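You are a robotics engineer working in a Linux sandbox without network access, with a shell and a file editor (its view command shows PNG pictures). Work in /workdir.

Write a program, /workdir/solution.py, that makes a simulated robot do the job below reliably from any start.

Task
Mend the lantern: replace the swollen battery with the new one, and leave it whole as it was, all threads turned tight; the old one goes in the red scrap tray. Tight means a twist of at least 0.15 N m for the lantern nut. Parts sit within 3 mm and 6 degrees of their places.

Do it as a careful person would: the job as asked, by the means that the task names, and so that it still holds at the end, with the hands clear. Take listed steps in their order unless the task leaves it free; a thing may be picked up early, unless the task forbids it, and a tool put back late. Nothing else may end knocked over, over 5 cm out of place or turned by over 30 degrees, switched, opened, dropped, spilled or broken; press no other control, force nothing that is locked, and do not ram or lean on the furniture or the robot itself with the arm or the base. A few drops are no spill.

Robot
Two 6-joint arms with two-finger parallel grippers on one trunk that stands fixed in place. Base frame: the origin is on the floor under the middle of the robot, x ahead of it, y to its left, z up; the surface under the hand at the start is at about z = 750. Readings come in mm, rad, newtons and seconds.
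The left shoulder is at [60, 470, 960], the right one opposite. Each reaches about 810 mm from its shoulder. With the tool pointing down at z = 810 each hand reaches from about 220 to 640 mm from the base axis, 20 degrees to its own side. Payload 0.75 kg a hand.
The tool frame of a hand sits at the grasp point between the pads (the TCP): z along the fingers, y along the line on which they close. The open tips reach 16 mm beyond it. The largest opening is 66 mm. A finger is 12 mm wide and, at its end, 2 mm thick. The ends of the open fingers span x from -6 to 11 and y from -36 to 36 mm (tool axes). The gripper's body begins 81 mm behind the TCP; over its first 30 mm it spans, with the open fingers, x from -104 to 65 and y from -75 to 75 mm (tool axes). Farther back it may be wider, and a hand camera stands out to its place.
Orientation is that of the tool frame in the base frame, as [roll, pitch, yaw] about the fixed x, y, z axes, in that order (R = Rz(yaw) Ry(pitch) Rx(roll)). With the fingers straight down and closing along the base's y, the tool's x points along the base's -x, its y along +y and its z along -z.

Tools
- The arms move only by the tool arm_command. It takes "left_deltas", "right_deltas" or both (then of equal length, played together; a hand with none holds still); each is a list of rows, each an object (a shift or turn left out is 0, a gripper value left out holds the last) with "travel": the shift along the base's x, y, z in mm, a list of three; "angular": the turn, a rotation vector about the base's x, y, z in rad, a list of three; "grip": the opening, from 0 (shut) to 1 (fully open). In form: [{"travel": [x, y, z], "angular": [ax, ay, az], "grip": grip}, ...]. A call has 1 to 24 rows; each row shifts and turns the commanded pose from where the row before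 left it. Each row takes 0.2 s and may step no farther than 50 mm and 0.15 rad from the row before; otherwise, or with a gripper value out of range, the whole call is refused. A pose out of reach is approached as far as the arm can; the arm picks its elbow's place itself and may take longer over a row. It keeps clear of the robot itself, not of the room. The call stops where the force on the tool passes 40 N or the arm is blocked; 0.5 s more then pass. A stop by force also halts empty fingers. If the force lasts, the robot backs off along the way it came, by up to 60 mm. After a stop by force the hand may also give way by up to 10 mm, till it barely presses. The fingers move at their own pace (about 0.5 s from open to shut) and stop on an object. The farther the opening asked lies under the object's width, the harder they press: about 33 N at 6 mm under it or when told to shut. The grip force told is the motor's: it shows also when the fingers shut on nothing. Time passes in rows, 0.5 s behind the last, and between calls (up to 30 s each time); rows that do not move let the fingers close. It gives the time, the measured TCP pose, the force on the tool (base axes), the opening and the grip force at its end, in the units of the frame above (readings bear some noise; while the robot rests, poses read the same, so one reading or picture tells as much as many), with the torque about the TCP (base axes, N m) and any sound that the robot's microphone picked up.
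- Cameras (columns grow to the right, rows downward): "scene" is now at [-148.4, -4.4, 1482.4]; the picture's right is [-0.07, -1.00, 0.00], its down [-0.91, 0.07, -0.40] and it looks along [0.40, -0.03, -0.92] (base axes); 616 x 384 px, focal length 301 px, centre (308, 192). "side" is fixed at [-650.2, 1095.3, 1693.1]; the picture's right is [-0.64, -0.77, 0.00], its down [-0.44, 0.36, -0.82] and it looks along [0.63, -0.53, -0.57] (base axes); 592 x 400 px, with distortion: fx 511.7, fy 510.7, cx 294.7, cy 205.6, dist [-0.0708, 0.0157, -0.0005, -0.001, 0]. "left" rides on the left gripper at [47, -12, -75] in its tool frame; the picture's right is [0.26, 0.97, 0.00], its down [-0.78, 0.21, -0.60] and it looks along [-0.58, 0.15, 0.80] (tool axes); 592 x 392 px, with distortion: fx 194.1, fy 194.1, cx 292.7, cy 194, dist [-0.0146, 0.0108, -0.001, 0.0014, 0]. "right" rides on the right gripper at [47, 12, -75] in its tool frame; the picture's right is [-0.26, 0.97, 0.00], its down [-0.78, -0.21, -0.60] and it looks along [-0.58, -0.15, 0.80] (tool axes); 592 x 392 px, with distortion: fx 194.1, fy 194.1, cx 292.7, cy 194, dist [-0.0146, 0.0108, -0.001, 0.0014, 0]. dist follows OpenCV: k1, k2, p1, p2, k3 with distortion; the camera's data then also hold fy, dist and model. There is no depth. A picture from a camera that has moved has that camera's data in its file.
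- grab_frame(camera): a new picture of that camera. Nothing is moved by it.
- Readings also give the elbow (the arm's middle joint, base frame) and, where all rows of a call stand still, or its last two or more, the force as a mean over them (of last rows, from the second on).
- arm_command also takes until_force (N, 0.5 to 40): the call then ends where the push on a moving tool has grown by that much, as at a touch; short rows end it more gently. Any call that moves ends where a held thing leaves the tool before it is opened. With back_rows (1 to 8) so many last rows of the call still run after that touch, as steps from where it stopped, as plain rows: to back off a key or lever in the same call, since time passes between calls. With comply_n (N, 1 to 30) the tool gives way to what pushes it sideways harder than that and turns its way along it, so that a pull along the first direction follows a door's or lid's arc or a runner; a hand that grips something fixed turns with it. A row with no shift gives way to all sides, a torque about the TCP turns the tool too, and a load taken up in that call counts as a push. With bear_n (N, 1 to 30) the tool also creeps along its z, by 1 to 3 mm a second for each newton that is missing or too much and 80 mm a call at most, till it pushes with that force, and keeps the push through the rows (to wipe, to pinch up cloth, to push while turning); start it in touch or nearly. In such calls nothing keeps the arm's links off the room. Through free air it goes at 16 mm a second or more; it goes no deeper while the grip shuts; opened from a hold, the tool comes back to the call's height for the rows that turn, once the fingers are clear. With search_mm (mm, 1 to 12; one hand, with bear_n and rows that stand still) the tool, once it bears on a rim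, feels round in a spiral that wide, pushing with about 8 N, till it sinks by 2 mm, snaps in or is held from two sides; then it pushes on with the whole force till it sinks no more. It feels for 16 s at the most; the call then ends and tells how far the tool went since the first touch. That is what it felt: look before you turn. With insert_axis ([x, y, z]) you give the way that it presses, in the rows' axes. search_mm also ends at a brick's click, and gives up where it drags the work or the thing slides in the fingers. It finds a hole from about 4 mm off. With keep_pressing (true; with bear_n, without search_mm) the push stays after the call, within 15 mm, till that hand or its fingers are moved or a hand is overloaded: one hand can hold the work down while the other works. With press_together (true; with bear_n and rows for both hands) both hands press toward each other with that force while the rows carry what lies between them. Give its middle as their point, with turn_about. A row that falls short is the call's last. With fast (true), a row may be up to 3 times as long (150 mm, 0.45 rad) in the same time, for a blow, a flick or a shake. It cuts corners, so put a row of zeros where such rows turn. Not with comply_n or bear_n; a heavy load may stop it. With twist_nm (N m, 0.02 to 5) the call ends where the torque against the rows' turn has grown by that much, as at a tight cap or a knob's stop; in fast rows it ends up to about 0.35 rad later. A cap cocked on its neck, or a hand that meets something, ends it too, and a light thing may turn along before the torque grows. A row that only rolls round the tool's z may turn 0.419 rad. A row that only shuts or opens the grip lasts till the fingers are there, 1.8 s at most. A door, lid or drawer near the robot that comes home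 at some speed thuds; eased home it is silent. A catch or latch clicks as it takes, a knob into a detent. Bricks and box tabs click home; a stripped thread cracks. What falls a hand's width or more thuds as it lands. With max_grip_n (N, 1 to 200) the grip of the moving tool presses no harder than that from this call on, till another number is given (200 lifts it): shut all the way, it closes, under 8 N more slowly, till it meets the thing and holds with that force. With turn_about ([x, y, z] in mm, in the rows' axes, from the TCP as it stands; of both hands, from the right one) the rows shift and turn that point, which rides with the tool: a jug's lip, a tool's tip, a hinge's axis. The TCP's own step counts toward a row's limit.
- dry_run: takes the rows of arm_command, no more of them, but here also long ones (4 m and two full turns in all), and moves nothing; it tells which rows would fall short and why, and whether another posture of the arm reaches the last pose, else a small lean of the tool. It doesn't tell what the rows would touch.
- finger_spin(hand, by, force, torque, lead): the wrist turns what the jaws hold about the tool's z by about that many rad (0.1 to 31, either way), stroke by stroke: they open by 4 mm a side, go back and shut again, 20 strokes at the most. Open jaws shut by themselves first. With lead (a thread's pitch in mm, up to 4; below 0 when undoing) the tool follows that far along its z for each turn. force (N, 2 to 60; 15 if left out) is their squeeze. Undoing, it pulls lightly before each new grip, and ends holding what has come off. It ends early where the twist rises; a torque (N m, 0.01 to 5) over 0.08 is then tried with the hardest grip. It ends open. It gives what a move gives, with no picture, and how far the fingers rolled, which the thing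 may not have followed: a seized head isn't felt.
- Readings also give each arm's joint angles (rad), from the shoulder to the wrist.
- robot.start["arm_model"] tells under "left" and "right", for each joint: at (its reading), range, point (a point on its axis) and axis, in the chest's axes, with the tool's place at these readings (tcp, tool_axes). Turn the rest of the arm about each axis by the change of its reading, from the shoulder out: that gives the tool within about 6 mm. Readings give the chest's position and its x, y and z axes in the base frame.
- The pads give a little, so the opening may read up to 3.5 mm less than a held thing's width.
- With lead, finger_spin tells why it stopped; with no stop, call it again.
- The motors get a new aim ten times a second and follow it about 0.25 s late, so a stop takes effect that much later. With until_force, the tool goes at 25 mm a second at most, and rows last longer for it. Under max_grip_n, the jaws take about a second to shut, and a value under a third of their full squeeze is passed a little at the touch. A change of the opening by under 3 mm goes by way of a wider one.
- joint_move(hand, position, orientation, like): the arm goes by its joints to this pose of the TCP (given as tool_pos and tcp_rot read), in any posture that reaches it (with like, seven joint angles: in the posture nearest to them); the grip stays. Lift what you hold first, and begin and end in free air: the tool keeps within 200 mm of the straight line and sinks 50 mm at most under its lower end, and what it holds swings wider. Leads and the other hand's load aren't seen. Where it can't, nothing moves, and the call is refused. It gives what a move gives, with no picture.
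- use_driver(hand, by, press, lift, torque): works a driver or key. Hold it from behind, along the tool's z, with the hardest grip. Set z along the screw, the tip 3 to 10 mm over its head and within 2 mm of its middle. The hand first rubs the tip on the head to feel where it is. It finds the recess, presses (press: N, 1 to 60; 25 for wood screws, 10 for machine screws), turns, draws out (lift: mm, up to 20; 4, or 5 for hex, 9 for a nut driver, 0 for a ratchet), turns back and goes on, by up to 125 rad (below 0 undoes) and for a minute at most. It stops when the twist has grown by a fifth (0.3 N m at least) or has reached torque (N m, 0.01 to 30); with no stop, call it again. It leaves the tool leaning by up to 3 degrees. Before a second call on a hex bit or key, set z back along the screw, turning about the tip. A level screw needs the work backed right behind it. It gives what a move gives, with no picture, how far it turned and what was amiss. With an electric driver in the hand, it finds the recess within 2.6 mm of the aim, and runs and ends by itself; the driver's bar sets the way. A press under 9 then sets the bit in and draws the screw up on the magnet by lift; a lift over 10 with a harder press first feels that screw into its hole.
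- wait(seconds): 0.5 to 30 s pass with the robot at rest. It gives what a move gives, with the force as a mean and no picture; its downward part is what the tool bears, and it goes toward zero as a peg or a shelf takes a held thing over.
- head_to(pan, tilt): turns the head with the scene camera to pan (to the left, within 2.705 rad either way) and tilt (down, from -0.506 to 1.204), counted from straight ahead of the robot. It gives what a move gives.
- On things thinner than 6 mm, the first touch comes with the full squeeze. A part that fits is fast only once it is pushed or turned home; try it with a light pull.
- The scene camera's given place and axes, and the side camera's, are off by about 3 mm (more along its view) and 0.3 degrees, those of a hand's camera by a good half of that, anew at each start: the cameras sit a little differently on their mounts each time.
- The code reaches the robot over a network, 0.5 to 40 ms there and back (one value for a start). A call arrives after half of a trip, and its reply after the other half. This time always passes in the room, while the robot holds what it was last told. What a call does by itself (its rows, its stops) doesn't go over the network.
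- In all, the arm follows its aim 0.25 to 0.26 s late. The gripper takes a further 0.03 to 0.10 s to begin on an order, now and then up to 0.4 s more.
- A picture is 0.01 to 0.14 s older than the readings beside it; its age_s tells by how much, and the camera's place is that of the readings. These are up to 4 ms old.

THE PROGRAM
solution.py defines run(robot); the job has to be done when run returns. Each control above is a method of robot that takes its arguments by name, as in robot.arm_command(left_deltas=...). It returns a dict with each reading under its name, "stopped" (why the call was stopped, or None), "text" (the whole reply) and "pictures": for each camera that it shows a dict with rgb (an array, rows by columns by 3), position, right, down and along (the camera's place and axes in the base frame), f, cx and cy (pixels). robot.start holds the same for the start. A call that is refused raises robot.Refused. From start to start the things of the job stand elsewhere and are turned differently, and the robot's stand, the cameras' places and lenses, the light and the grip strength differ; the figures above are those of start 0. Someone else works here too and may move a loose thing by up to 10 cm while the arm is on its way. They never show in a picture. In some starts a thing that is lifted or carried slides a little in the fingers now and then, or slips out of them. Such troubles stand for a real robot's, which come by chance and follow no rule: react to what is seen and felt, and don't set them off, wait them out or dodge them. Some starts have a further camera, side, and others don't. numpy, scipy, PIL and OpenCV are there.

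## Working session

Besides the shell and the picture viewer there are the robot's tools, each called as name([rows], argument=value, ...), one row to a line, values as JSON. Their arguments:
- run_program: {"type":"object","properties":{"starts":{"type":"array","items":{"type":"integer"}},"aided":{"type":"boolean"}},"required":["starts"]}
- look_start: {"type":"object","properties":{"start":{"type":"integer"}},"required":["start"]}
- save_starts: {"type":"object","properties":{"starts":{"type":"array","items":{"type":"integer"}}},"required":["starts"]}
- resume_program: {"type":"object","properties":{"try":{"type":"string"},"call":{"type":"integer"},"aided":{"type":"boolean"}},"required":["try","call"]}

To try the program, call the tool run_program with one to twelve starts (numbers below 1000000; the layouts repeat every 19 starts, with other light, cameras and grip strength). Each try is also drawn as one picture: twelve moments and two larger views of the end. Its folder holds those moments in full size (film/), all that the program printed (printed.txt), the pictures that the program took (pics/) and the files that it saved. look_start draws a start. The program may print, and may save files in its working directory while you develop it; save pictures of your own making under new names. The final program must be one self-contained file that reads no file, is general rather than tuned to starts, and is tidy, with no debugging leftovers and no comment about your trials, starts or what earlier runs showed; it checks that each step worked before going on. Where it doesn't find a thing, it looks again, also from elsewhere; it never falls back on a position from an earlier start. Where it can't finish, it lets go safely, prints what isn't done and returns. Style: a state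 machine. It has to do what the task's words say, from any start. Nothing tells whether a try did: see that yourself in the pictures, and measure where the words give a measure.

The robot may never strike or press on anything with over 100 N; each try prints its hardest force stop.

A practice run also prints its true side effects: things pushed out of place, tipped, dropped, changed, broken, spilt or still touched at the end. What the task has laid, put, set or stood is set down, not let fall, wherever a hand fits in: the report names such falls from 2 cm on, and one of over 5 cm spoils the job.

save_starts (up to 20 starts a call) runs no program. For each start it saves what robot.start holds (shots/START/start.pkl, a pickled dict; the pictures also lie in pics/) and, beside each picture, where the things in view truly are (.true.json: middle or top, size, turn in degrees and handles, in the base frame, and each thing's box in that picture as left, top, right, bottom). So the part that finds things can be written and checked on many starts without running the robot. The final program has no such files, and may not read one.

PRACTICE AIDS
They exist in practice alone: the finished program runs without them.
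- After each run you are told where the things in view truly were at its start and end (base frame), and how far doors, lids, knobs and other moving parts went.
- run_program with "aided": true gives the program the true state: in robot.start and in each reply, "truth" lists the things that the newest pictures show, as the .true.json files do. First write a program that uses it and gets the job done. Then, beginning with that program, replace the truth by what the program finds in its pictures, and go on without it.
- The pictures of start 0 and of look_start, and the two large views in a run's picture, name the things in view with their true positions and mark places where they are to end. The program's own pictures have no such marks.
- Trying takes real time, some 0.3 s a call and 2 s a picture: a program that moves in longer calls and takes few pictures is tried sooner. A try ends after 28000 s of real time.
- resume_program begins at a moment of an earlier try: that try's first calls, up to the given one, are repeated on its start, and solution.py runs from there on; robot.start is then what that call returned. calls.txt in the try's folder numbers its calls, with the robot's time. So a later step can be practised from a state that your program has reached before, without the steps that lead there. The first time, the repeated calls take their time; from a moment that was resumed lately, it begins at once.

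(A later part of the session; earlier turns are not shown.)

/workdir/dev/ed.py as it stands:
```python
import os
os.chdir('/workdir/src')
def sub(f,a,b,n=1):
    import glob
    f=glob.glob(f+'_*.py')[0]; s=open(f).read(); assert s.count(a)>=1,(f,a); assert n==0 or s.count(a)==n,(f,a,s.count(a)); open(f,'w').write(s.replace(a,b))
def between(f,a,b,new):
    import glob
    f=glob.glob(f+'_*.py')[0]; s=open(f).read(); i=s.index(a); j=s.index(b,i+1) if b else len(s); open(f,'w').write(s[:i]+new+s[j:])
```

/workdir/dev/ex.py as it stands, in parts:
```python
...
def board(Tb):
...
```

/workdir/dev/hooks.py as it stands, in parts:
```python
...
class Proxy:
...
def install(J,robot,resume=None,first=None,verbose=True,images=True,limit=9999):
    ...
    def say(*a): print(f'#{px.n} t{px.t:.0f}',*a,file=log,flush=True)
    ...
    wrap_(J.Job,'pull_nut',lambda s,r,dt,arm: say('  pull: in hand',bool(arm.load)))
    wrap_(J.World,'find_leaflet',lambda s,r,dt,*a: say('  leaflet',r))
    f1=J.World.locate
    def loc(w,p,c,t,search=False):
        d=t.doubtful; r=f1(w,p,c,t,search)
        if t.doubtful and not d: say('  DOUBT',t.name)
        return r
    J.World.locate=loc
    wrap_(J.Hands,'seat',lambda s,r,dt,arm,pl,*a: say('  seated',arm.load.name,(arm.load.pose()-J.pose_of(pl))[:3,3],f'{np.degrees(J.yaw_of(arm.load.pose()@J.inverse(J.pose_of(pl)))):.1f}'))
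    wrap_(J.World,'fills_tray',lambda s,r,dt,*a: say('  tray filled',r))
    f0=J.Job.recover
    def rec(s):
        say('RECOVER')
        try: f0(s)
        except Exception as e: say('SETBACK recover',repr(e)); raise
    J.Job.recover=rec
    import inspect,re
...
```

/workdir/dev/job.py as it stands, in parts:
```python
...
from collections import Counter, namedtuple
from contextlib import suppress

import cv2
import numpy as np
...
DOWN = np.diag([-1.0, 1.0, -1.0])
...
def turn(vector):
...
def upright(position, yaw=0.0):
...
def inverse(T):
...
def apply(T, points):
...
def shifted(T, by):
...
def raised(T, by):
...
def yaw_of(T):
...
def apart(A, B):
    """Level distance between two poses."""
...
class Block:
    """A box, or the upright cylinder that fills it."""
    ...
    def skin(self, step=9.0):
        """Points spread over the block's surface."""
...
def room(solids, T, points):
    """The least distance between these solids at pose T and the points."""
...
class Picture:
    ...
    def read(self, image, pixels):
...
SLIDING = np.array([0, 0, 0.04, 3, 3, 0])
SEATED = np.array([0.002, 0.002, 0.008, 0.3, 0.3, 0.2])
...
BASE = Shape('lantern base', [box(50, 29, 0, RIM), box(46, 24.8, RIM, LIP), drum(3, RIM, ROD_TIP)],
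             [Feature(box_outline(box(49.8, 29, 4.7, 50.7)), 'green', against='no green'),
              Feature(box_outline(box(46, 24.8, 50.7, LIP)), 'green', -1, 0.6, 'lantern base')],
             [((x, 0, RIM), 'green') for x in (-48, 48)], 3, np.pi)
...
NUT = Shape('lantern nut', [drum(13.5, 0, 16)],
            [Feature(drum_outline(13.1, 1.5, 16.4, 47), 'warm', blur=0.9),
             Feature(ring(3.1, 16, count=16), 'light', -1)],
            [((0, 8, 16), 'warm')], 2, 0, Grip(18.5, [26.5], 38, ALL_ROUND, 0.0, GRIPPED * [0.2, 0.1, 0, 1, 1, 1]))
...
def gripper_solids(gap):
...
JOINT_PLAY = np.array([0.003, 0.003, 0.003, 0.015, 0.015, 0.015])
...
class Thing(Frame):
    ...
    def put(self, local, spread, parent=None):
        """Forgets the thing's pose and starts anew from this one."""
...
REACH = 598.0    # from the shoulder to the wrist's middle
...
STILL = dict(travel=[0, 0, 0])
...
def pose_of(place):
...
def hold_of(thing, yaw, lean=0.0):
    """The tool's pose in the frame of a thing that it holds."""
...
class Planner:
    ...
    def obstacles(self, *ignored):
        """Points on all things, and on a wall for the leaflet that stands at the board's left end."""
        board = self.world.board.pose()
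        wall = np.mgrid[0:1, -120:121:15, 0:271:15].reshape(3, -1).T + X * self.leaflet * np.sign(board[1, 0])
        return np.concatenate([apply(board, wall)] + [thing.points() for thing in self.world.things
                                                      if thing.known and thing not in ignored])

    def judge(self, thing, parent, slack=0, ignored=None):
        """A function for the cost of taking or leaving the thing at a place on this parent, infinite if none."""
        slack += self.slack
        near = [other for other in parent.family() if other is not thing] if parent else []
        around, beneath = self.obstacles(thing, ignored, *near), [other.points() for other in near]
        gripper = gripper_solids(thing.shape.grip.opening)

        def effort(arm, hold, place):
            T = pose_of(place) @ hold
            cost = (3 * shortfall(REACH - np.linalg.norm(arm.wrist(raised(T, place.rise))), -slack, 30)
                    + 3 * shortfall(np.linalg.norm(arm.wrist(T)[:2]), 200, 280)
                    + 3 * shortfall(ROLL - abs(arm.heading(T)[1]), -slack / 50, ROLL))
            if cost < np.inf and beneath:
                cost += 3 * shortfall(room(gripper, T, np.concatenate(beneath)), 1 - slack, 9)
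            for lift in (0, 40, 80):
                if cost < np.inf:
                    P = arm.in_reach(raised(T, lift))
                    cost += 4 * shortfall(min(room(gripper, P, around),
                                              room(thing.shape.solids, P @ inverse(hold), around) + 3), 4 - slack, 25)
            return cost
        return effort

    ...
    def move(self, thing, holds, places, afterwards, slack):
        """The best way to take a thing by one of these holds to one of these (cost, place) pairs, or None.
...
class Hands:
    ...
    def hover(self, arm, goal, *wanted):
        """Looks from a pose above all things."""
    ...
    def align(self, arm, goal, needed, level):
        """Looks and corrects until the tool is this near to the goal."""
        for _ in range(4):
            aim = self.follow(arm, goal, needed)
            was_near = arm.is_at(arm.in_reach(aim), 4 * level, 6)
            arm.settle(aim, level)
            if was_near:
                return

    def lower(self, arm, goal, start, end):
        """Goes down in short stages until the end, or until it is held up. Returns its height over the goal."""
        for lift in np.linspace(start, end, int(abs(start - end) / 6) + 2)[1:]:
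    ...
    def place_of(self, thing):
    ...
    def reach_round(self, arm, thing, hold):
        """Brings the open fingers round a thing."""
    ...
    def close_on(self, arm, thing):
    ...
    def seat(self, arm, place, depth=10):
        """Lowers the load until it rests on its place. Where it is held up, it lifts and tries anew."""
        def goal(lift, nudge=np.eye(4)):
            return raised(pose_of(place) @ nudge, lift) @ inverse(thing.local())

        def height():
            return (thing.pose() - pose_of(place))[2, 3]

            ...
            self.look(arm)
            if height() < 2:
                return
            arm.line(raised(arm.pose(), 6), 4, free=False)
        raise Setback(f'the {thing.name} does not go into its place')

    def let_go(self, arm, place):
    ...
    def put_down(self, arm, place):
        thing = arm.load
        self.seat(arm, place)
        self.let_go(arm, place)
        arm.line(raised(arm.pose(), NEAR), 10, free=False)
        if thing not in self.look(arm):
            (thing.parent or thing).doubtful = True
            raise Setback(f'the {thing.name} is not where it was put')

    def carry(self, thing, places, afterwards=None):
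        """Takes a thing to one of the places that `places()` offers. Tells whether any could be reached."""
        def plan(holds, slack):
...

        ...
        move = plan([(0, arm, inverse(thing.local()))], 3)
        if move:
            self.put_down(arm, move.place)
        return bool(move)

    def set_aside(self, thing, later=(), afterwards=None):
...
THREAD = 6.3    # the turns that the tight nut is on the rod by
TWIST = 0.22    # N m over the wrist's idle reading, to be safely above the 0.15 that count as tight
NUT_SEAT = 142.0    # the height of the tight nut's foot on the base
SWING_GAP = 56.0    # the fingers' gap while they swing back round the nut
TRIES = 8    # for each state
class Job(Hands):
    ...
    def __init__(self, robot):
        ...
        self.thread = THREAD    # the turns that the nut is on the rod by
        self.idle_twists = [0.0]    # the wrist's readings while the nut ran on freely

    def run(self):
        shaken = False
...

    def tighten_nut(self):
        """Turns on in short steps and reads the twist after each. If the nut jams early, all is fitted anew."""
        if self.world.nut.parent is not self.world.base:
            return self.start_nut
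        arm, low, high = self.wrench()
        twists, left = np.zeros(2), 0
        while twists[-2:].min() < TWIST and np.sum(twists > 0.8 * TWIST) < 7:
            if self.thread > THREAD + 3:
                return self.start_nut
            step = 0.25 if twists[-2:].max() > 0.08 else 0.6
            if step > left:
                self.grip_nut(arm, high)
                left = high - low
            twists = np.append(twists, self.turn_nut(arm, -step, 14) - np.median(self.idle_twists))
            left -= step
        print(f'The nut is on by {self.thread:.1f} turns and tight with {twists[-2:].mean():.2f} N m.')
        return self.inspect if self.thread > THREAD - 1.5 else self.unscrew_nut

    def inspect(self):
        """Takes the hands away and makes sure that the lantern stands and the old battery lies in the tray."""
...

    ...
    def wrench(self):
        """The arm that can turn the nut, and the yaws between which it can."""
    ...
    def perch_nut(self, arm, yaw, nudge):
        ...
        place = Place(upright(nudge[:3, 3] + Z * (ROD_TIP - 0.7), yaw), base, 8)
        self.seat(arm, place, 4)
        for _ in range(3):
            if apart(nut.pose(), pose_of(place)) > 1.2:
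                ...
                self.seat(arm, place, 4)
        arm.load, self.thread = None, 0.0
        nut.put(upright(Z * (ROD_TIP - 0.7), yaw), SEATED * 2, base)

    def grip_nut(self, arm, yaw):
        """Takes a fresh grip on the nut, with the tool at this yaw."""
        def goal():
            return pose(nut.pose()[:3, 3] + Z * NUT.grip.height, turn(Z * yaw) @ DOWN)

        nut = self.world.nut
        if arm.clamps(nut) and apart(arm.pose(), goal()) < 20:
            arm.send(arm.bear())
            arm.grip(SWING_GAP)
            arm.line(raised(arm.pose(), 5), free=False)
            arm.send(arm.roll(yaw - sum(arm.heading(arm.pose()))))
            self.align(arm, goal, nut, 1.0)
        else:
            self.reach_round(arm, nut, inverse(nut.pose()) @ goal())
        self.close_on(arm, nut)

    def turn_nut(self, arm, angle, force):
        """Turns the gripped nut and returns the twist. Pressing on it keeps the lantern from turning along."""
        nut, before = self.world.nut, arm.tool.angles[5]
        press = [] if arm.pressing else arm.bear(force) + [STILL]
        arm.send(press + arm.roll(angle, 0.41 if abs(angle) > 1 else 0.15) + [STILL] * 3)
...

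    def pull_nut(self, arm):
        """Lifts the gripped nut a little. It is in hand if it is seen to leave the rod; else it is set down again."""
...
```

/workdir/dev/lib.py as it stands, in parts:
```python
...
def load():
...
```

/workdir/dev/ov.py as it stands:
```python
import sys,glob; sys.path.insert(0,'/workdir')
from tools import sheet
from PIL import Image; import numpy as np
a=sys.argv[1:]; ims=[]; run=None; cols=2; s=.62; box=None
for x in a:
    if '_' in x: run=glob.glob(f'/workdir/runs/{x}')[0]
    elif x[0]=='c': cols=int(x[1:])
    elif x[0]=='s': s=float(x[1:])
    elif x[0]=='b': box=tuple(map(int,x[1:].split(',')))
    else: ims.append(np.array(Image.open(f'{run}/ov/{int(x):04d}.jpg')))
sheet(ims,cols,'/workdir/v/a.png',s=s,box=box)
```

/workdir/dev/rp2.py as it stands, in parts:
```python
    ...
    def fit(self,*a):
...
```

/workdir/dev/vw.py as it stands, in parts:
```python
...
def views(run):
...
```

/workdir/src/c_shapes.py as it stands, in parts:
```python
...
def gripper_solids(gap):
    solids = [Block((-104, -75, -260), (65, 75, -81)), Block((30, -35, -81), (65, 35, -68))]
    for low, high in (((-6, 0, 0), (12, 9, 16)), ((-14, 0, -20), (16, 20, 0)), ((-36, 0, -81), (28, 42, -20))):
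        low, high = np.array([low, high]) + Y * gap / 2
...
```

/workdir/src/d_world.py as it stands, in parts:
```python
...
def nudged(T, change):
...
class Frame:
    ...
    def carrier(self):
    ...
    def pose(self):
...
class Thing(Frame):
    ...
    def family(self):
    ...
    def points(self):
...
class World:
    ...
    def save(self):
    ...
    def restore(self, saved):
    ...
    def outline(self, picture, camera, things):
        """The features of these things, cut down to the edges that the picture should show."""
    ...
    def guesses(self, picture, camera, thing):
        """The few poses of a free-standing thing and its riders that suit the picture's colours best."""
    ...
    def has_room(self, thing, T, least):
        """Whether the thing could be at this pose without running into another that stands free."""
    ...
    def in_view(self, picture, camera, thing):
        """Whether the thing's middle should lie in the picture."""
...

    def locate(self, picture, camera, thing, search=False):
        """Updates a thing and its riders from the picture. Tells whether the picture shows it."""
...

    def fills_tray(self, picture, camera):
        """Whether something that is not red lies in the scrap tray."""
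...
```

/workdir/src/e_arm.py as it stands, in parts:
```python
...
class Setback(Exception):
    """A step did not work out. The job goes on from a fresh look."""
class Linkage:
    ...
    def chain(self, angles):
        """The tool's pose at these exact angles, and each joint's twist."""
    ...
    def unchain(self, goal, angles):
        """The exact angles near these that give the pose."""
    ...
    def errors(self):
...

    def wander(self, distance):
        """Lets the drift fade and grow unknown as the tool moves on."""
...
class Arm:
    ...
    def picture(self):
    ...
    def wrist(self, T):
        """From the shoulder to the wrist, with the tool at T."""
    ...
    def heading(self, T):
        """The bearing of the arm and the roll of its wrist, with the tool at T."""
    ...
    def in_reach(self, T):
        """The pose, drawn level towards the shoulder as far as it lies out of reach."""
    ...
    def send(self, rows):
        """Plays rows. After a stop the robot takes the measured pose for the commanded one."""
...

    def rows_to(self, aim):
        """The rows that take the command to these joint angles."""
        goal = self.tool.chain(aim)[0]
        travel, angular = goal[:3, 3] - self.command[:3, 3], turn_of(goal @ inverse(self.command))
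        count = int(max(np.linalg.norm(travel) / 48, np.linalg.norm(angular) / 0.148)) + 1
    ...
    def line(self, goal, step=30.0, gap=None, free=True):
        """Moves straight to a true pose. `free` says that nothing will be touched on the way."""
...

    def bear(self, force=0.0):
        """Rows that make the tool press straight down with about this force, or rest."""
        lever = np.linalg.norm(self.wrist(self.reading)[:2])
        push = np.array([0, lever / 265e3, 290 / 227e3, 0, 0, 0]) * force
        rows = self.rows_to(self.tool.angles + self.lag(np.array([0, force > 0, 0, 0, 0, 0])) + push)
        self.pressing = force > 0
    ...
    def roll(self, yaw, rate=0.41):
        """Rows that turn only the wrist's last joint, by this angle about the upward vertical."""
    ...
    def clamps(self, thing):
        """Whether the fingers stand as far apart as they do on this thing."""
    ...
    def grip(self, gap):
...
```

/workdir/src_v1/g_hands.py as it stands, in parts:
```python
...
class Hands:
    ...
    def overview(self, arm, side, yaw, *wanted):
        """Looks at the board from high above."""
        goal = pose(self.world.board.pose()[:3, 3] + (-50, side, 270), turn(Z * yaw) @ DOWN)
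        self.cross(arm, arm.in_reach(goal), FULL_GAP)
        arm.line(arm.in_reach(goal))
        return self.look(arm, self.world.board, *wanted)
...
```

```bash
cd /workdir/dev; python - <<'E'
from vw import *
for run in ('016_start1','016_start10','016_start14','016_start2','016_start7'):
    V=views(run); a=np.array([v['pic'].get('age_s',-1) for v in V]); print(run,V[5]['pic'].keys() if run[-2:]=='t1' else '',np.percentile(a,[0,25,50,75,100]),[(v['n'],v['pic'].get('age_s')) for v in V if v['n'] in(392,402,33,39,228,211)])
E
f(){ awk -F'[# ]' -v a=$2 -v b=$3 '$2>=a && $2<=b' ../runs/$1/raw.txt | sed -E 's/  +/ /g; s/\[ /[/g; s/\. / /g' | cut -c1-190; echo; }; f 016_start1 388 404; f 016_start10 208 229 | tail -12; sed -n '390,394p' ../runs/016_start1/calls.txt | cut -c1-200
```

```text
016_start1 dict_keys(['position', 'right', 'down', 'along', 'f', 'cx', 'cy', 'fy', 'dist', 'model', 'age_s']) [0.014 0.023 0.03  0.039 0.047] [(33, 0.046), (392, 0.02), (402, 0.038)]
016_start10  [0.09  0.099 0.107 0.116 0.124] [(33, 0.108), (211, 0.1), (228, 0.12)]
016_start14  [0.104 0.113 0.122 0.13  0.137] [(39, 0.134), (228, 0.109)]
016_start2  [0.024 0.033 0.041 0.048 0.057] [(402, 0.055)]
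016_start7  [0.016 0.024 0.035 0.041 0.048] [(33, 0.045), (392, 0.019)]
#388 l n7 d[0.6 -0.4 50.4] a[-14 -12 0.] -> [315.8, 73.5, 929.3] j[984 339 1562 37 1079 -204] g65.9 F[0.5, -0.1, -6.8] T-0.01 
#390 l n2 d[-0.7 0.5 12.8] a[6 4 1.] -> [315.7, 73.6, 942.7] j[984 325 1536 37 1121 -201] g65.9 F[0.0, -0.1, -5.9] T0.02 
#391 l n6 d[91.3 -45.8 -12.4] a[192 142 449.] -> [407.1, 24.5, 943.3] j[908 967 396 2 1827 182] g38.1 F[5.3, -5.1, 3.2] T-0.03 
#393 l n1 d[-0.8 -1.7 8.1] a[-8 -13 -5.] -> [407.1, 24.0, 942.8] j[908 981 372 3 1840 182] g38.1 F[-4.4, 6.7, -4.7] T-0.03 
#394 l n1 d[0 0 0.] a[0 0 0.] -> [407.1, 24.0, 942.9] j[908 981 370 3 1841 182] g38.1 F[-3.4, 5.5, -3.7] T-0.03 
#395 l n2 d[-3.6 4.2 19.9] a[-16 -10 -1.] -> [404.2, 28.0, 948.3] j[908 946 422 2 1833 182] g38.1 F[-0.7, 1.1, -4.9] T-0.01 
#396 l n8 d[-51.2 66.8 140.2] a[20 13 -1.] -> [357.4, 89.0, 1097.1] j[908 637 482 2 2089 180] g38.1 F[2.6, -3.3, -2.6] T0.02 
#397 l n11 d[-62.8 339.8 -15 ] a[-8 -2 735.] -> [295.0, 431.5, 1102.1] j[161 -374 1808 3 1733 168] g38.1 F[8.2, -2.7, 4.0] T0.0 
#401 l n14 d[56.2 -342.9 9.5] a[14 24 -737.] -> [357.7, 86.1, 1108.6] j[909 641 431 5 2094 182] g38.1 F[0.2, 0.9, 1.9] T0.01 
#403 l n13 d[62.4 -76.5 -287.9] a[-1 -4 6.] -> [416.1, 12.6, 812.7] j[908 1066 641 5 1480 176] g38.1 F[-14.7, 17.3, 0.3] T0.05 

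#216 r n4 d[0.3 -0.3 -5.5] a[-2 -1 3.] -> [284.0, -286.9, 829.6] j[691 103 2306 -10 742 122] g33.3 F[-0.1, 0.7, 3.7] T0.04 
#217 r n4 d[-0.1 0.1 -5.5] a[-2 -2 4.] -> [283.8, -287.3, 823.5] j[691 119 2313 -12 717 126] g33.3 F[0.2, 0.0, 3.2] T-0.02 
#218 r n2 d[-0 0 -5.5] a[0 0 0.] -> [284.0, -286.6, 818.5] j[691 134 2316 -12 696 126] g33.3 F[1.3, 0.9, 3.8] T-0.06 
#219 r n4 d[3 2.3 -3.9] a[8 -4 -2.] -> [285.2, -286.2, 817.2] j[691 138 2316 -17 688 131] g33.3 F[-5.7, -5.4, 15.2] T-0.06 
#220 r n5 d[-3.4 -1.8 -7.2] a[-6 7 3.] -> [286.8, -284.8, 816.9] j[693 138 2318 -17 674 129] g33.3 F[-3.0, -3.9, 29.1] T-0.03 
#222 r n1 d[6.7 3.5 13.3] a[20 -26 -2.] -> [287.0, -284.4, 817.1] j[693 138 2318 -17 672 129] g33.3 F[-0.3, -1.4, 3.6] T0.05 
#223 r n1 d[0 0 0.] a[0 0 0.] -> [287.3, -284.7, 817.2] j[693 136 2318 -23 672 134] g43.2 F[1.9, 1.0, 0.4] T-0.05 
#224 r n7 d[2.7 1.4 46 ] a[6 -17 -3.] -> [287.2, -285.4, 856.1] j[693 33 2278 -23 824 134] g43.2 F[-0.8, -1.2, -7.1] T-0.03 
#226 r n7 d[-2.5 -3.1 88.6] a[-7 3 -5.] -> [286.4, -286.8, 944.0] j[693 -141 2129 -21 1150 127] g43.2 F[0.0, 0.9, -6.2] T0.0 
#227 r n9 d[51.6 173.9 -6.3] a[110 -135 231.] -> [340.4, -115.0, 943.8] j[923 244 1655 -52 1051 147] g43.2 F[-3.0, -4.8, 0.6] T-0.05 
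#229 r n5 d[-2.6 -2.3 -87.2] a[-12 12 -3.] -> [340.5, -113.2, 861.4] j[923 368 1770 -61 819 164] g43.2 F[1.7, 0.6, 4.0] T-0.06 

390 520.6 s arm_command
391 522.3 s arm_command
392 522.3 s grab_frame
393 523.4 s arm_command
394 524.1 s arm_command
```

```bash
cd /workdir/dev; python ov.py 016_start3 407 553 c2 s.62; cat > t1.py <<'E'
from vw import *
from job import *
import pickle
V={v['n']:v for v in views('016_start3')}
for n in (407,453,525,553):
    v=V[n]; B=v['things']['lantern base']; T=v['tool']
    tip=apply(inverse(T)@B,[0,0,149]); print(n,'rod tip in tool',tip.round(1),'battery z',(inverse(B)@v['things']['new battery'])[:3,3].round(1),'room',room(gripper_solids(33),T,apply(B,np.concatenate([s.skin() for s in BASE.solids]))).round(1))
E
python t1.py; cat t_plan.py
```

```text
407 rod tip in tool [-13.1  -0.2 -73. ] battery z [25.8 -1.5 13.9] room 7.6
453 rod tip in tool [-13.1  -0.1 -73. ] battery z [25.7 -1.3 10.4] room 7.6
525 rod tip in tool [-14.    0.9 -73.2] battery z [25.7 -1.4 10.3] room 7.4
553 rod tip in tool [-19.   -0.1 -76.5] battery z [26.  -1.6  4.5] room 4.2
from lib import *
J=load(); from job import *
import time
from lay import truth
np.set_printoptions(linewidth=200,suppress=True,precision=0)
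ims=[]
for s in map(int,sys.argv[1:] or range(19)):
    class Rb: start=pickle.load(open(f'/workdir/shots/{s}/start.pkl','rb'))
    T=truth(s); j=Job(Rb); w=j.world; P=j.planner
    h=j.head; p=Picture(Rb.start['pictures']['scene']); h.anchor=p.given
    for t in (w.board,w.tray): w.locate(p,h,t,True)
    for t,n in ((w.base,'lantern nut'),(w.new,'new battery')): t.put(upright((*T[n]['centre'][:2],756),np.radians(T[n]['yaw'])),SLIDING)
    j.right.parked=True; P.leaflet=w.find_leaflet(p,h)
    im=np.full((300,460,3),255,np.uint8); ims.append(im)
    def draw(t,c=(255,0,0)):
        pts=t.points() if t is not w.board else apply(t.pose(),[[210,105,0],[210,-105,0],[-210,-105,0],[-210,105,0]])
        q=apply(inverse(pose(w.board.pose()[:3,3])),pts); cv2.polylines(im,[cv2.convexHull(np.c_[230-q[:,1],150-q[:,0]].astype(np.int32))],True,c,1)
    for t in (w.board,w.base,w.new): draw(t,(0,0,0))
    cv2.putText(im,str(s),(5,20),0,.6,(0,0,0))
    out=[f"wall {P.leaflet:.0f}"]; t0=time.time()
    def carry(thing,places,next_arm=None):
        m=places() and P.move(thing,P.holds(thing,[j.place_of(thing)]),places(),next_arm,0)
        if not m: return False
        thing.put(m.place.local,SEATED,m.place.parent); out.append(f"{thing.name.split()[-1][:3] if 'batt' not in thing.name else thing.name[:3]}:{m.arm.side[0]}{np.arcsin(m.hold[2,0]):.1f}{'n' if abs(m.hold[0,1])>.9 and 'batt' in thing.name else ''}"+(f"{pose_of(m.place)[:2,3]}" if not m.place.parent else '>'))
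        if not m.place.parent: draw(thing)
        for a in j.arms: a.parked=a is not m.arm
        return True
    j.carry=carry
    try:
        a,lo,hi=j.wrench(); out.append(f'sweep {hi-lo:.1f}')
        j.set_aside(w.nut,(w.old,w.deck,w.globe)); j.remove_globe(); j.remove_deck()
        j.seats[w.old]=j.seats[w.new]=Place(upright((-27,0,5)),w.base,LIP+3); w.old.put(upright((-27,0,5)),SEATED,w.base)
        j.scrap_old_battery(); j.fit_new_battery(); j.fit_deck(); j.fit_globe()
    except Setback as e: out.append('FAIL '+str(e))
    print(s,*out,f'{time.time()-t0:.0f}s',flush=True)
from tools import sheet; sheet(ims,4,'/workdir/v/a.png',s=.8)
```

View /workdir/v/a.png

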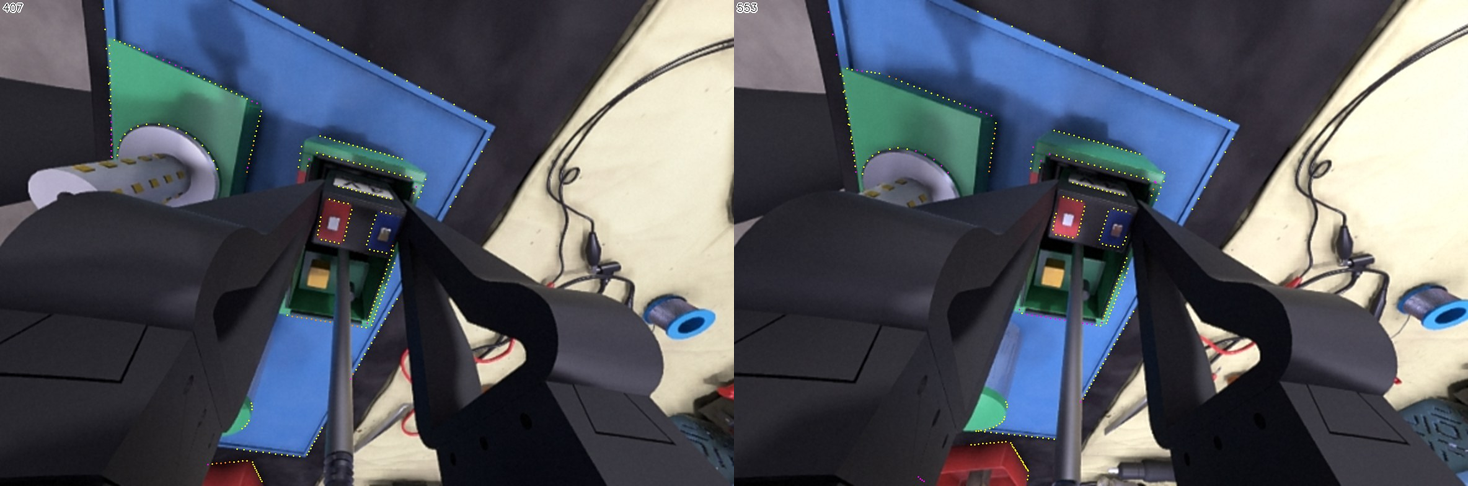

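```bash
cd /workdir/dev; cat > ck.py <<'E'
from lib import *
J=load(); from job import *
np.set_printoptions(linewidth=200,suppress=True,precision=1)
def ck(run,n):
    f=glob.glob(f'/workdir/runs/{run}/ck_{n:04d}_*')[0]
    class U(pickle.Unpickler):
        def persistent_load(s,i): return None if i=='robot' else getattr(J,i)
        def find_class(s,m,n): return getattr(J,n) if hasattr(J,n) and m in('job','solution','__main__') else super().find_class(m,n)
    return U(open(f,'rb')).load()[2]
E
cat > t1.py <<'E'
from ck import *
j=ck('016_start3',332); w=j.world; P=j.planner; P.slack=0
for t in w.things: print(t.name,t.pose()[:3,3],round(np.degrees(yaw_of(t.pose()))))
print(P.leaflet)
th=w.new; g=gripper_solids(43); arm=j.left
for place in (j.seats[th],j.place_of(th)):
  near=[o for o in place.parent.family() if o is not th] if place.parent else []
  for yaw in th.shape.grip.yaws:
    for lean in (-.4,-.2,0,.2,.4):
        T=pose_of(place)@hold_of(th,yaw,lean)
        rs={o.name[-5:]:round(min(room(g,arm.in_reach(raised(T,l)),o.points()) for l in (0,40,80))) for o in w.things[2:] if o is not th}
        rs['all']=round(min(room(g,arm.in_reach(raised(T,l)),P.obstacles(th,*near)) for l in (0,40,80)))
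        print(f'{yaw:.1f} {lean}', 'reach',round(REACH-np.linalg.norm(arm.wrist(raised(T,place.rise)))),'roll %.1f'%arm.heading(T)[1],{k:v for k,v in rs.items() if v<25},round(P.judge(th,place.parent)(arm,hold_of(th,yaw,lean),place),1))
E
python t1.py
```

```text
repair board [459.7  45.3 756. ] 90
scrap tray [ 469.2 -288.   750. ] 24
lantern base [499.4 163.6 756. ] 97
lantern deck [400.9 164.9 756. ] 89
lantern globe [451.   24.6 756. ] 89
lantern nut [399.5  64.2 756. ] 45
new battery [520.1  50.7 756. ] -35
swollen battery [ 470.9 -287.6  754. ] 24
225.8
0.0 -0.4 reach 113 roll -1.0 {' base': 0, 'all': -60} inf
0.0 -0.2 reach 90 roll -0.9 {' base': 1, 'all': -29} inf
0.0 0 reach 65 roll -0.9 {' base': 2, 'all': 7} 11.1
0.0 0.2 reach 41 roll -0.8 {' base': 0, 'all': 24} inf
0.0 0.4 reach 17 roll -0.8 {' base': -1} inf
3.1 -0.4 reach 17 roll 2.4 {' base': -1, 'all': 8} inf
3.1 -0.2 reach 41 roll 2.3 {' base': 0, 'all': -10} inf
3.1 0 reach 65 roll 2.3 {' base': 1, 'all': -27} inf
3.1 0.2 reach 90 roll 2.2 {' base': -3, 'all': -61} inf
3.1 0.4 reach 113 roll 2.1 {' base': 3, 'all': -70} inf
1.6 -0.4 reach 124 roll 0.8 {' base': -8, 'all': 0} inf
1.6 -0.2 reach 95 roll 0.7 {' base': -8, 'all': -4} inf
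1.6 0 reach 65 roll 0.7 {' base': -8, 'all': -6} inf
1.6 0.2 reach 36 roll 0.6 {' base': -8, 'all': -6} inf
1.6 0.4 reach 8 roll 0.6 {' base': -8, 'all': -6} inf
-1.6 -0.4 reach 8 roll -2.5 {' base': -8, 'all': -6} inf
-1.6 -0.2 reach 36 roll -2.5 {' base': -8, 'all': -6} inf
-1.6 0 reach 65 roll -2.4 {' base': -8, 'all': -1} inf
-1.6 0.2 reach 95 roll -2.4 {' base': -8, 'all': 2} inf
-1.6 0.4 reach 124 roll -2.3 {' base': -8, 'all': 4} inf
0.0 -0.4 reach 49 roll 0.1 {' base': 3, 'globe': 3, 'all': 3} inf
0.0 -0.2 reach 10 roll 0.1 {' base': 3, 'globe': 4, 'all': 3} inf
0.0 0 reach -30 roll 0.1 {' base': -1, 'globe': 2, 'all': -1} inf
0.0 0.2 reach -68 roll 0.1 {' base': -2, 'globe': 2, 'all': -2} inf
0.0 0.4 reach -105 roll 0.1 {' base': -4, 'globe': 6, 'all': -4} inf
3.1 -0.4 reach -105 roll -3.0 {' base': -4, 'globe': 9, 'all': -4} inf
3.1 -0.2 reach -68 roll -3.0 {' base': -3, 'globe': 2, 'all': -3} inf
3.1 0 reach -30 roll -3.0 {' base': -1, 'globe': 2, 'all': -1} inf
3.1 0.2 reach 10 roll -3.0 {' base': 3, 'globe': 6, 'all': 3} inf
3.1 0.4 reach 49 roll -3.0 {' base': 3, 'globe': 4, 'all': 3} inf
1.6 -0.4 reach -43 roll 1.8 {' base': 5, 'globe': 16, 'all': 5} inf
1.6 -0.2 reach -36 roll 1.8 {' base': 11, 'globe': 19, 'all': 11} inf
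1.6 0 reach -30 roll 1.7 {' base': -1, 'globe': 20, 'all': -1} inf
1.6 0.2 reach -26 roll 1.6 {' base': -16, 'globe': 19, 'all': -16} inf
1.6 0.4 reach -23 roll 1.6 {' base': -17, 'globe': 15, 'all': -17} inf
-1.6 -0.4 reach -23 roll -1.6 {' base': -17, 'globe': 21, 'all': -17} inf
-1.6 -0.2 reach -26 roll -1.5 {' base': -7, 'globe': 21, 'all': -7} inf
-1.6 0 reach -30 roll -1.4 {' base': 9, 'globe': 22, 'all': 9} inf
-1.6 0.2 reach -36 roll -1.4 {' base': 8, 'globe': 14, 'all': 8} inf
-1.6 0.4 reach -43 roll -1.3 {' base': 4, 'globe': 10, 'all': 4} inf
```

```bash
cd /workdir/dev; python - <<'E'
from ed import *
sub('a',"from contextlib import suppress\n","from contextlib import suppress\nfrom functools import partial\n")
sub('c',"""    solids = [Block((-104, -75, -260), (65, 75, -81)), Block((30, -35, -81), (65, 35, -68))]
""","""    solids = [Block((-104, -75, -260), (65, 75, -81)), Block((-16, -35, -81), (30, 35, -72)),
              Block((30, -35, -81), (65, 35, -68))]
""")
between('d',"    def locate(self, picture","    def fills_tray",'''    def second_tries(self, picture, camera, thing):
        """Other starts for a fit, as (the score under which it is worth trying, its handicap, its setup)."""
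        if thing is self.board:
            if camera.parent:    # the arm's joints may have shifted within their play, or be far off at first
                for slack in (1, 2.5):
                    yield 0.95 - 0.1 * slack, 0.04 * slack, partial(camera.parent.loosen, slack * JOINT_PLAY)
                for axis in (Z, -Z, X, -X, Y, -Y):
                    yield 0.7, 0.1, partial(camera.parent.tilt, 0.11 * axis)
            return
        play = thing.shape.grip.play if thing.parent else SLIDING
        for slack in (1, 3) if self.in_view(picture, camera, thing) else ():
            yield 1 - 0.1 * slack, 0.04 * slack, partial(thing.loosen, slack * play)
        for slide in (8, 16, 24, 32) if thing.parent else ():    # a held thing may have slid down in the fingers
            local = inverse(thing.carrier()) @ raised(thing.pose(), -slide)
            yield 0.72, 0.08, partial(thing.put, local, 2 * play, thing.parent)

    def locate(self, picture, camera, thing, search=False):
        """Updates a thing and its riders from the picture. Tells whether the picture shows it."""
        def attempt(handicap, enough=20):
            nonlocal best, outcome
            share, count = self.fit(picture, camera, lambda: self.outline(picture, camera, thing.family()))
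            score = share * min(1, count / enough) - handicap * max(1, 60 / (count + 1))
            if score > best and (not search or self.has_room(thing, thing.pose(), -4)):
                best, outcome = score, self.save()
            self.restore(before)
            return count

        best, before, outcome = 0, self.save(), None
        expected = attempt(0) if thing.known else 0
        for worth, handicap, set_up in self.second_tries(picture, camera, thing) if thing.known else ():
            if best < worth:
                set_up()
                attempt(handicap)
        for guess in self.guesses(picture, camera, thing) if search and best < 0.72 else ():
            if thing.known:    # of the yaws that look alike, the nearest to the last one
                period, change = thing.shape.period or 1e-6, yaw_of(thing.pose()) - yaw_of(guess)
                guess = guess @ upright((0, 0, 0), period * round(change / period))
            thing.put(guess, SLIDING * [1, 1, 2, *[thing.shape.grain / 3] * 3])
            attempt(0.1, 35)
        if best < 0.45:
            thing.doubtful |= best < 0.2 and expected >= 30 and not thing.parent
            return False
        self.restore(outcome)
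        thing.doubtful = False
        return True

''')
sub('e',"""    def wander(self, distance):""","""    def tilt(self, by):
        \"\"\"Takes the tool to be turned by this much more than was thought.\"\"\"
        angles = self.angles + self.errors()[0]
        goal = nudged(self.chain(angles)[0], np.r_[by, 0, 0, 0])
        self.world.state[self.offsets] += self.unchain(goal, angles) - angles

    def wander(self, distance):""")
sub('e','''    def rows_to(self, aim):
        """The rows that take the command to these joint angles."""
        goal = self.tool.chain(aim)[0]
''','''    def rows_to(self, aim, shift=0.0):
        """The rows that take the command to these joint angles, and on by a shift."""
        goal = shifted(self.tool.chain(aim)[0], shift)
''')
sub('e','''    def bear(self, force=0.0):
        """Rows that make the tool press straight down with about this force, or rest."""''','''    def bear(self, force=0.0, lean=0.0):
        """Rows that make the tool press down with about this force and lean towards a shift, or rest."""''')
sub('e',"[0, force > 0, 0, 0, 0, 0])) + push)","[0, force > 0, 0, 0, 0, 0])) + push, lean)")
sub('f',"""        slack += self.slack
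        near =""","""        snug, slack = 1 - slack, slack + self.slack
        near =""")
sub('f',"np.concatenate(beneath)), 1 - slack, 9)","np.concatenate(beneath)), snug, 9)")
sub('g',"""        board = self.world.board
        return self.hover(arm, pose(board.pose()[:3, 3] + (-50, side, 270), turn(Z * yaw) @ DOWN), board, *wanted)
""","""        goal = pose(self.world.board.pose()[:3, 3] + (-50, side, 270), turn(Z * yaw) @ DOWN)
        return self.hover(arm, goal, *wanted)
""")
sub('g','''        """Lowers the load until it rests on its place. Where it is held up, it lifts and tries anew."""''',
'''        """Lowers the load to its place, and tries anew where it is held up. Tells whether it got there."""''')
sub('g',"""            if height() < 2:
                return
            arm.line(raised(arm.pose(), 6), 4, free=False)
        raise Setback(f'the {thing.name} does not go into its place')
""","""            if height() < 2:
                return True
            arm.line(raised(arm.pose(), 6), 4, free=False)
        return False
""")
sub('g',"""        thing = arm.load
        self.seat(arm, place)
        self.let_go(arm, place)
""","""        \"\"\"Leaves the load at its place, if it goes there. Tells whether it did.\"\"\"
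        thing = arm.load
        if not self.seat(arm, place):
            return False
        self.let_go(arm, place)
""")
sub('g',"""            raise Setback(f'the {thing.name} is not where it was put')
""","""            raise Setback(f'the {thing.name} is not where it was put')
        return True
""")
sub('g',"""        if move:
            self.put_down(arm, move.place)
        return bool(move)
""","""        return bool(move) and self.put_down(arm, move.place)
""")
sub('g',"Tells whether any could be reached.","Tells whether it got there.")
sub('h',"""TWIST = 0.22    #""","""TWIST = 0.2    #""")
sub('h',"""SWING_GAP =""","""OVER_CAP = 22.0    # the TCP's least height over that, so that the fingertips don't rub on the globe's cap
SWING_GAP =""")
sub('h',"""        self.idle_twists = [0.0]    # the wrist's readings while the nut ran on freely
""","""        self.idle_twists = [0.0]    # the wrist's readings while the nut ran on freely
        self.creep = np.zeros(3)    # how far the turning has dragged the lantern
""")
between('h',"    def tighten_nut(self):","    def inspect(self):",'''    def tighten_nut(self):
        """Turns on until the twist shows in one grip after another. If the nut jams early, all is fitted anew."""
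        if self.world.nut.parent is not self.world.base:
            return self.start_nut
        arm, low, high = self.wrench()
        firm_grips = 0
        while firm_grips < (2 if self.thread > THREAD else 3):
            if self.thread > THREAD + 3:
                return self.start_nut
            self.grip_nut(arm, high)
            twist = self.inch_nut(arm, high - low, firm_grips > 0)
            firm_grips = firm_grips + 1 if twist >= TWIST else 0
        print(f'The nut is on by {self.thread:.1f} turns and tight with {twist:.2f} N m.')
        return self.inspect if self.thread > THREAD - 1.5 else self.unscrew_nut

''')
between('h',"        self.seat(arm, place, 4)\n        for _ in range(3):","        arm.load, self.thread = None","""        for _ in range(4):
            if not self.seat(arm, place, 4):
                raise Setback('the nut does not come down on the rod')
            if apart(nut.pose(), pose_of(place)) < 1.2:
                break
            arm.line(raised(arm.pose(), place.rise), 4, free=False)
        else:
            self.seat(arm, place, 4)
""")
between('h',"    def grip_nut(self","    def turn_nut(",'''    def grip_nut(self, arm, yaw):
        """Takes a fresh grip on the nut, with the tool at this yaw."""
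        def goal():
            height = max(NUT.grip.height, NUT_SEAT + OVER_CAP - nut.local()[2, 3])
            return pose(nut.pose()[:3, 3] + Z * height, turn(Z * yaw) @ DOWN)

        nut, base = self.world.nut, self.world.base
        if arm.clamps(nut) and apart(arm.pose(), goal()) < 20:
            stand = base.pose()
            arm.send(arm.bear())
            arm.grip(SWING_GAP)
            arm.line(raised(arm.pose(), 3), free=False)
            arm.send(arm.roll(yaw - sum(arm.heading(arm.pose()))) + [STILL] * 3)
            self.align(arm, goal, nut, 1.0)
            self.creep += (base.pose() - stand)[:3, 3]
        else:
            self.reach_round(arm, nut, inverse(nut.pose()) @ goal())
        self.close_on(arm, nut)

''')
sub('h',"arm.bear(force) + [STILL]","arm.bear(force, np.clip(-self.creep / 4, -4, 4)) + [STILL]")
sub('h',"    def pull_nut(self, arm):",'''    def inch_nut(self, arm, angle, is_bearing):
        """Turns the gripped nut on in short steps, until it is tight or by this angle. Returns the twist."""
        twists = np.zeros(2)
        while angle > 0.2 and twists.mean() < TWIST:
            step = min(angle, 0.25 if is_bearing or twists.max() > 0.08 else 0.6)
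            twists = np.array([twists[1], self.turn_nut(arm, -step, 14) - np.median(self.idle_twists)])
            angle -= step
        return twists.mean()

    def pull_nut(self, arm):''')
E
python - <<'E'
import re
s=open('/workdir/dev/hooks.py').read()
s=s.replace("say('  seated',arm.load.name,","say('  seated' if r else '  NOT SEATED',arm.load.name,")
open('/workdir/dev/hooks.py','w').write(s)
E
(OMP_NUM_THREADS=1 python rp2.py 20 016_start{1,3,2,10,14,7,11,12} 011_start{5,6,8,9}  > /tmp/o1 2>&1 & sleep 2; OMP_NUM_THREADS=1 python t_plan.py > /tmp/o2 2>&1; wait); cat /tmp/o[12]
```

```text
016_start1
 #13l ok 0.91/78 0.99/116 0.83/36 0.84/37 d[-40 -21 -1 -2 -6 1] dJ[7 -17 20 3 -48 6] roll1.0 lean0.04 board[2 -1]
 #16l ok 1.00/86 0.78/9 d[5 -2 1 1 -0 -1] dJ[-1 10 -15 -4 7 -0] roll-2.7 lean0.01 board[3 -2]
016_start3
 #13l ok 0.74/78 0.15/106 0.16/105 0.16/105 0.49/110 0.04/122 0.05/105 0.06/115 0.18/115 0.78/109 0.96/26 d[-25 -32 140 4 2 -3] dJ[-3 -43 84 -7 -81 135] roll0.8 lean0.03 board[8 1]
 #16l ok 0.39/114 1.00/115 0.88/90 0.89/90 d[6 13 5 -4 1 -1] dJ[1 1 -1 2 14 6] roll-2.7 lean0.01 board[9 1]
016_start2
 #13l ok 0.85/78 0.36/96 0.36/96 0.36/96 0.34/96 0.17/121 0.04/95 0.00/114 0.10/115 1.00/88 0.00/28 0.63/27 0.81/26 d[38 -120 -59 6 -3 -2] dJ[62 -19 30 -119 -57 23] roll0.8 lean0.12 board[2 1]
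 #16l ok 0.69/111 1.00/111 0.92/62 d[6 3 1 2 3 -1] dJ[-7 4 -5 -2 8 -7] roll-2.7 lean0.07 board[2 0]
016_start10
 #13l ok 0.78/78 0.94/112 0.75/20 d[-26 41 52 1 -1 2] dJ[-23 2 -7 49 5 26] roll1.0 lean0.05 board[1 1]
 #16l ok 1.00/84 0.77/52 0.77/52 d[2 -2 1 -1 0 0] dJ[2 4 -12 -3 9 2] roll-2.7 lean0.02 board[1 0]
016_start14
 #13l ok 0.86/78 1.00/109 0.41/44 0.88/43 d[-51 54 47 3 2 2] dJ[-35 3 -8 75 8 22] roll0.8 lean0.07 board[3 -1]
 #16l ok 1.00/79 0.61/51 0.94/52 d[1 2 1 -2 -1 0] dJ[3 14 -29 0 17 5] roll-2.7 lean0.01 board[4 -2]
016_start7
 #13l ok 0.87/78 0.95/111 1.00/23 d[2 18 -47 4 -3 0] dJ[-5 24 -33 10 24 -52] roll0.7 lean0.02 board[1 -3]
 #16l ok 1.00/74 0.47/19 d[2 -2 -0 0 1 1] dJ[-1 -6 8 -2 -2 -1] roll-2.6 lean0.01 board[1 -2]
016_start11
 #13l ok 0.92/78 1.00/118 0.84/44 0.84/44 d[-17 31 -34 2 0 -1] dJ[-18 9 -10 34 11 -55] roll0.8 lean0.04 board[2 -0]
016_start12
 #13l ok 0.82/78 1.00/109 0.70/23 0.88/24 d[13 -12 -50 1 -1 -0] dJ[8 1 -1 -17 -3 -42] roll0.6 lean0.02 board[-1 1]
 #16l ok 1.00/84 0.73/64 0.74/66 d[4 -1 0 -1 -0 0] dJ[3 3 -10 -3 9 2] roll-2.6 lean0.01 board[-1 1]
Traceback (most recent call last):
  File "/workdir/dev/rp2.py", line 46, in <module>
    for r in sys.argv[2:]: replay(r,up)
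                           ~~~~~~^^^^^^
  File "/workdir/dev/rp2.py", line 8, in replay
    for l in open(f'/workdir/runs/{run}/raw.txt'):
             ~~~~^^^^^^^^^^^^^^^^^^^^^^^^^^^^^^^^
FileNotFoundError: [Errno 2] No such file or directory: '/workdir/runs/011_start5/raw.txt'
0 wall 273 sweep 5.3 nut:l0.0[393. 100.] glo:l0.0[271. 339.] dec:l-0.4[372. 320.] swo:l0.4> new:l-0.2> dec:l-0.4> glo:l0.0> 2s
1 wall 223 sweep 5.3 nut:l0.0[264. -81.] glo:l-0.2[342. -56.] dec:l-0.4[346. 195.] swo:l-0.2[260. -21.] swo:r-0.2> new:l-0.2> dec:l-0.4> glo:l-0.2> 14s
2 wall 227 sweep 5.3 nut:l0.0[342. -19.] glo:l0.0[364. 303.] dec:l-0.4[277. 248.] swo:l-0.2[271. -13.] swo:r-0.2> new:l-0.2> dec:l-0.4> glo:l0.0> 7s
3 wall 273 sweep 5.3 nut:l0.0[399.  76.] glo:l-0.2[418. 186.] dec:l-0.4[439. -44.] swo:l-0.2[379.   6.] swo:r-0.2> new:l-0.2> dec:l-0.4> glo:l-0.2> 5s
4 wall 301 sweep 5.3 nut:l0.0[282. 207.] glo:l0.0[425. 101.] dec:l-0.2[392. 190.] swo:l-0.2[299. -53.] swo:r-0.2> new:r-0.2[299. -53.] new:l-0.2> dec:l-0.2> glo:l0.0> 5s
5 wall 271 sweep 5.3 nut:l0.0[239. -61.] glo:l0.0[387. 241.] dec:l-0.4[342. -17.] swo:l-0.2[243.   9.] swo:r-0.2> new:l-0.2> dec:l-0.4> glo:l0.0> 5s
6 wall 227 sweep 5.3 nut:l0.0[306. 183.] glo:l0.0[406. 182.] dec:r-0.4[354. -88.] swo:l-0.2[435.   2.] swo:r-0.2> new:l-0.2> dec:r-0.4> glo:l0.0> 5s
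7 wall 271 sweep 5.3 nut:l0.0[484.  81.] glo:l0.0[465. 161.] dec:l-0.4[406. 282.] swo:l-0.2[353.  -7.] swo:r-0.2> new:l-0.2> dec:l-0.4> glo:l0.0> 6s
8 wall 263 sweep 3.8 nut:l0.0[407.  60.] glo:l0.0[272. 175.] dec:l-0.4[354. 118.] swo:l0.0[289.   5.] swo:r-0.2> new:r-0.2[299.   6.] new:l0.0> dec:l-0.4> glo:l0.0> 9s
9 wall 219 sweep 5.3 nut:l0.0[509.  90.] glo:l-0.2[459.  90.] dec:r-0.4[448. -60.] swo:l-0.2[358. -49.] swo:r-0.2> new:r-0.2[348. -49.] new:l-0.2> dec:r-0.4> glo:l-0.2> 18s
10 wall 229 sweep 5.3 nut:l0.0[294. 173.] glo:l-0.2[275. 113.] dec:l-0.4[373. 185.] swo:r0.0> new:r-0.2[269. -57.] new:l-0.2> dec:l-0.4> glo:l-0.2> 6s
11 wall 249 sweep 5.3 nut:l0.0[442. 257.] glo:l0.0[343. 249.] dec:l-0.4[325.  78.] swo:l-0.2[312. -23.] swo:r-0.2> new:l-0.2> dec:l-0.4> glo:l0.0> 4s
12 wall 231 sweep 5.3 nut:l0.0[443. 272.] glo:l-0.2[420. 203.] dec:l-0.4[414.  43.] swo:l-0.2[402. -26.] swo:r-0.2> new:l0.0> dec:l-0.4> glo:l-0.2> 5s
13 wall 223 sweep 5.3 nut:l0.0[375. 222.] glo:l0.0[385.  22.] dec:l-0.4[295. 232.] swo:l-0.2[244. -48.] swo:r-0.2> new:l0.0> dec:l-0.4> glo:l0.0> 9s
14 wall 235 sweep 5.3 nut:l0.0[500. 192.] glo:l-0.2[440. 195.] dec:l-0.4[400. -54.] swo:l-0.2[384.  37.] swo:r-0.4> new:r-0.4[384.  37.] new:l-0.2> dec:l-0.4> glo:l-0.2> 7s
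15 wall 275 sweep 5.3 nut:l0.0[419. 261.] glo:l0.0[429. 191.] dec:l-0.4[339. 280.] swo:l-0.2[401.   0.] swo:r-0.2> new:l-0.2> dec:l-0.4> glo:l0.0> 5s
16 wall 239 sweep 5.3 nut:l0.0[317. -56.] glo:l0.0[387.  -6.] dec:l-0.4[268. -86.] swo:l-0.2[246.  94.] swo:r-0.4> new:r-0.2[367. -66.] new:l-0.2> dec:l-0.4> glo:l0.0> 14s
17 wall 219 sweep 5.3 nut:l0.0[277. 107.] glo:l0.0[416. 338.] dec:l-0.4[417. 128.] swo:l-0.2[287.  27.] swo:r-0.2> new:l-0.2> dec:l-0.4> glo:l0.0> 11s
18 wall 219 sweep 5.3 nut:l0.0[399. 210.] glo:l0.0[383.  50.] dec:l-0.4[298. 288.] swo:l-0.2[274. -12.] swo:r-0.2> new:l0.0> dec:l-0.4> glo:l0.0> 6s
```

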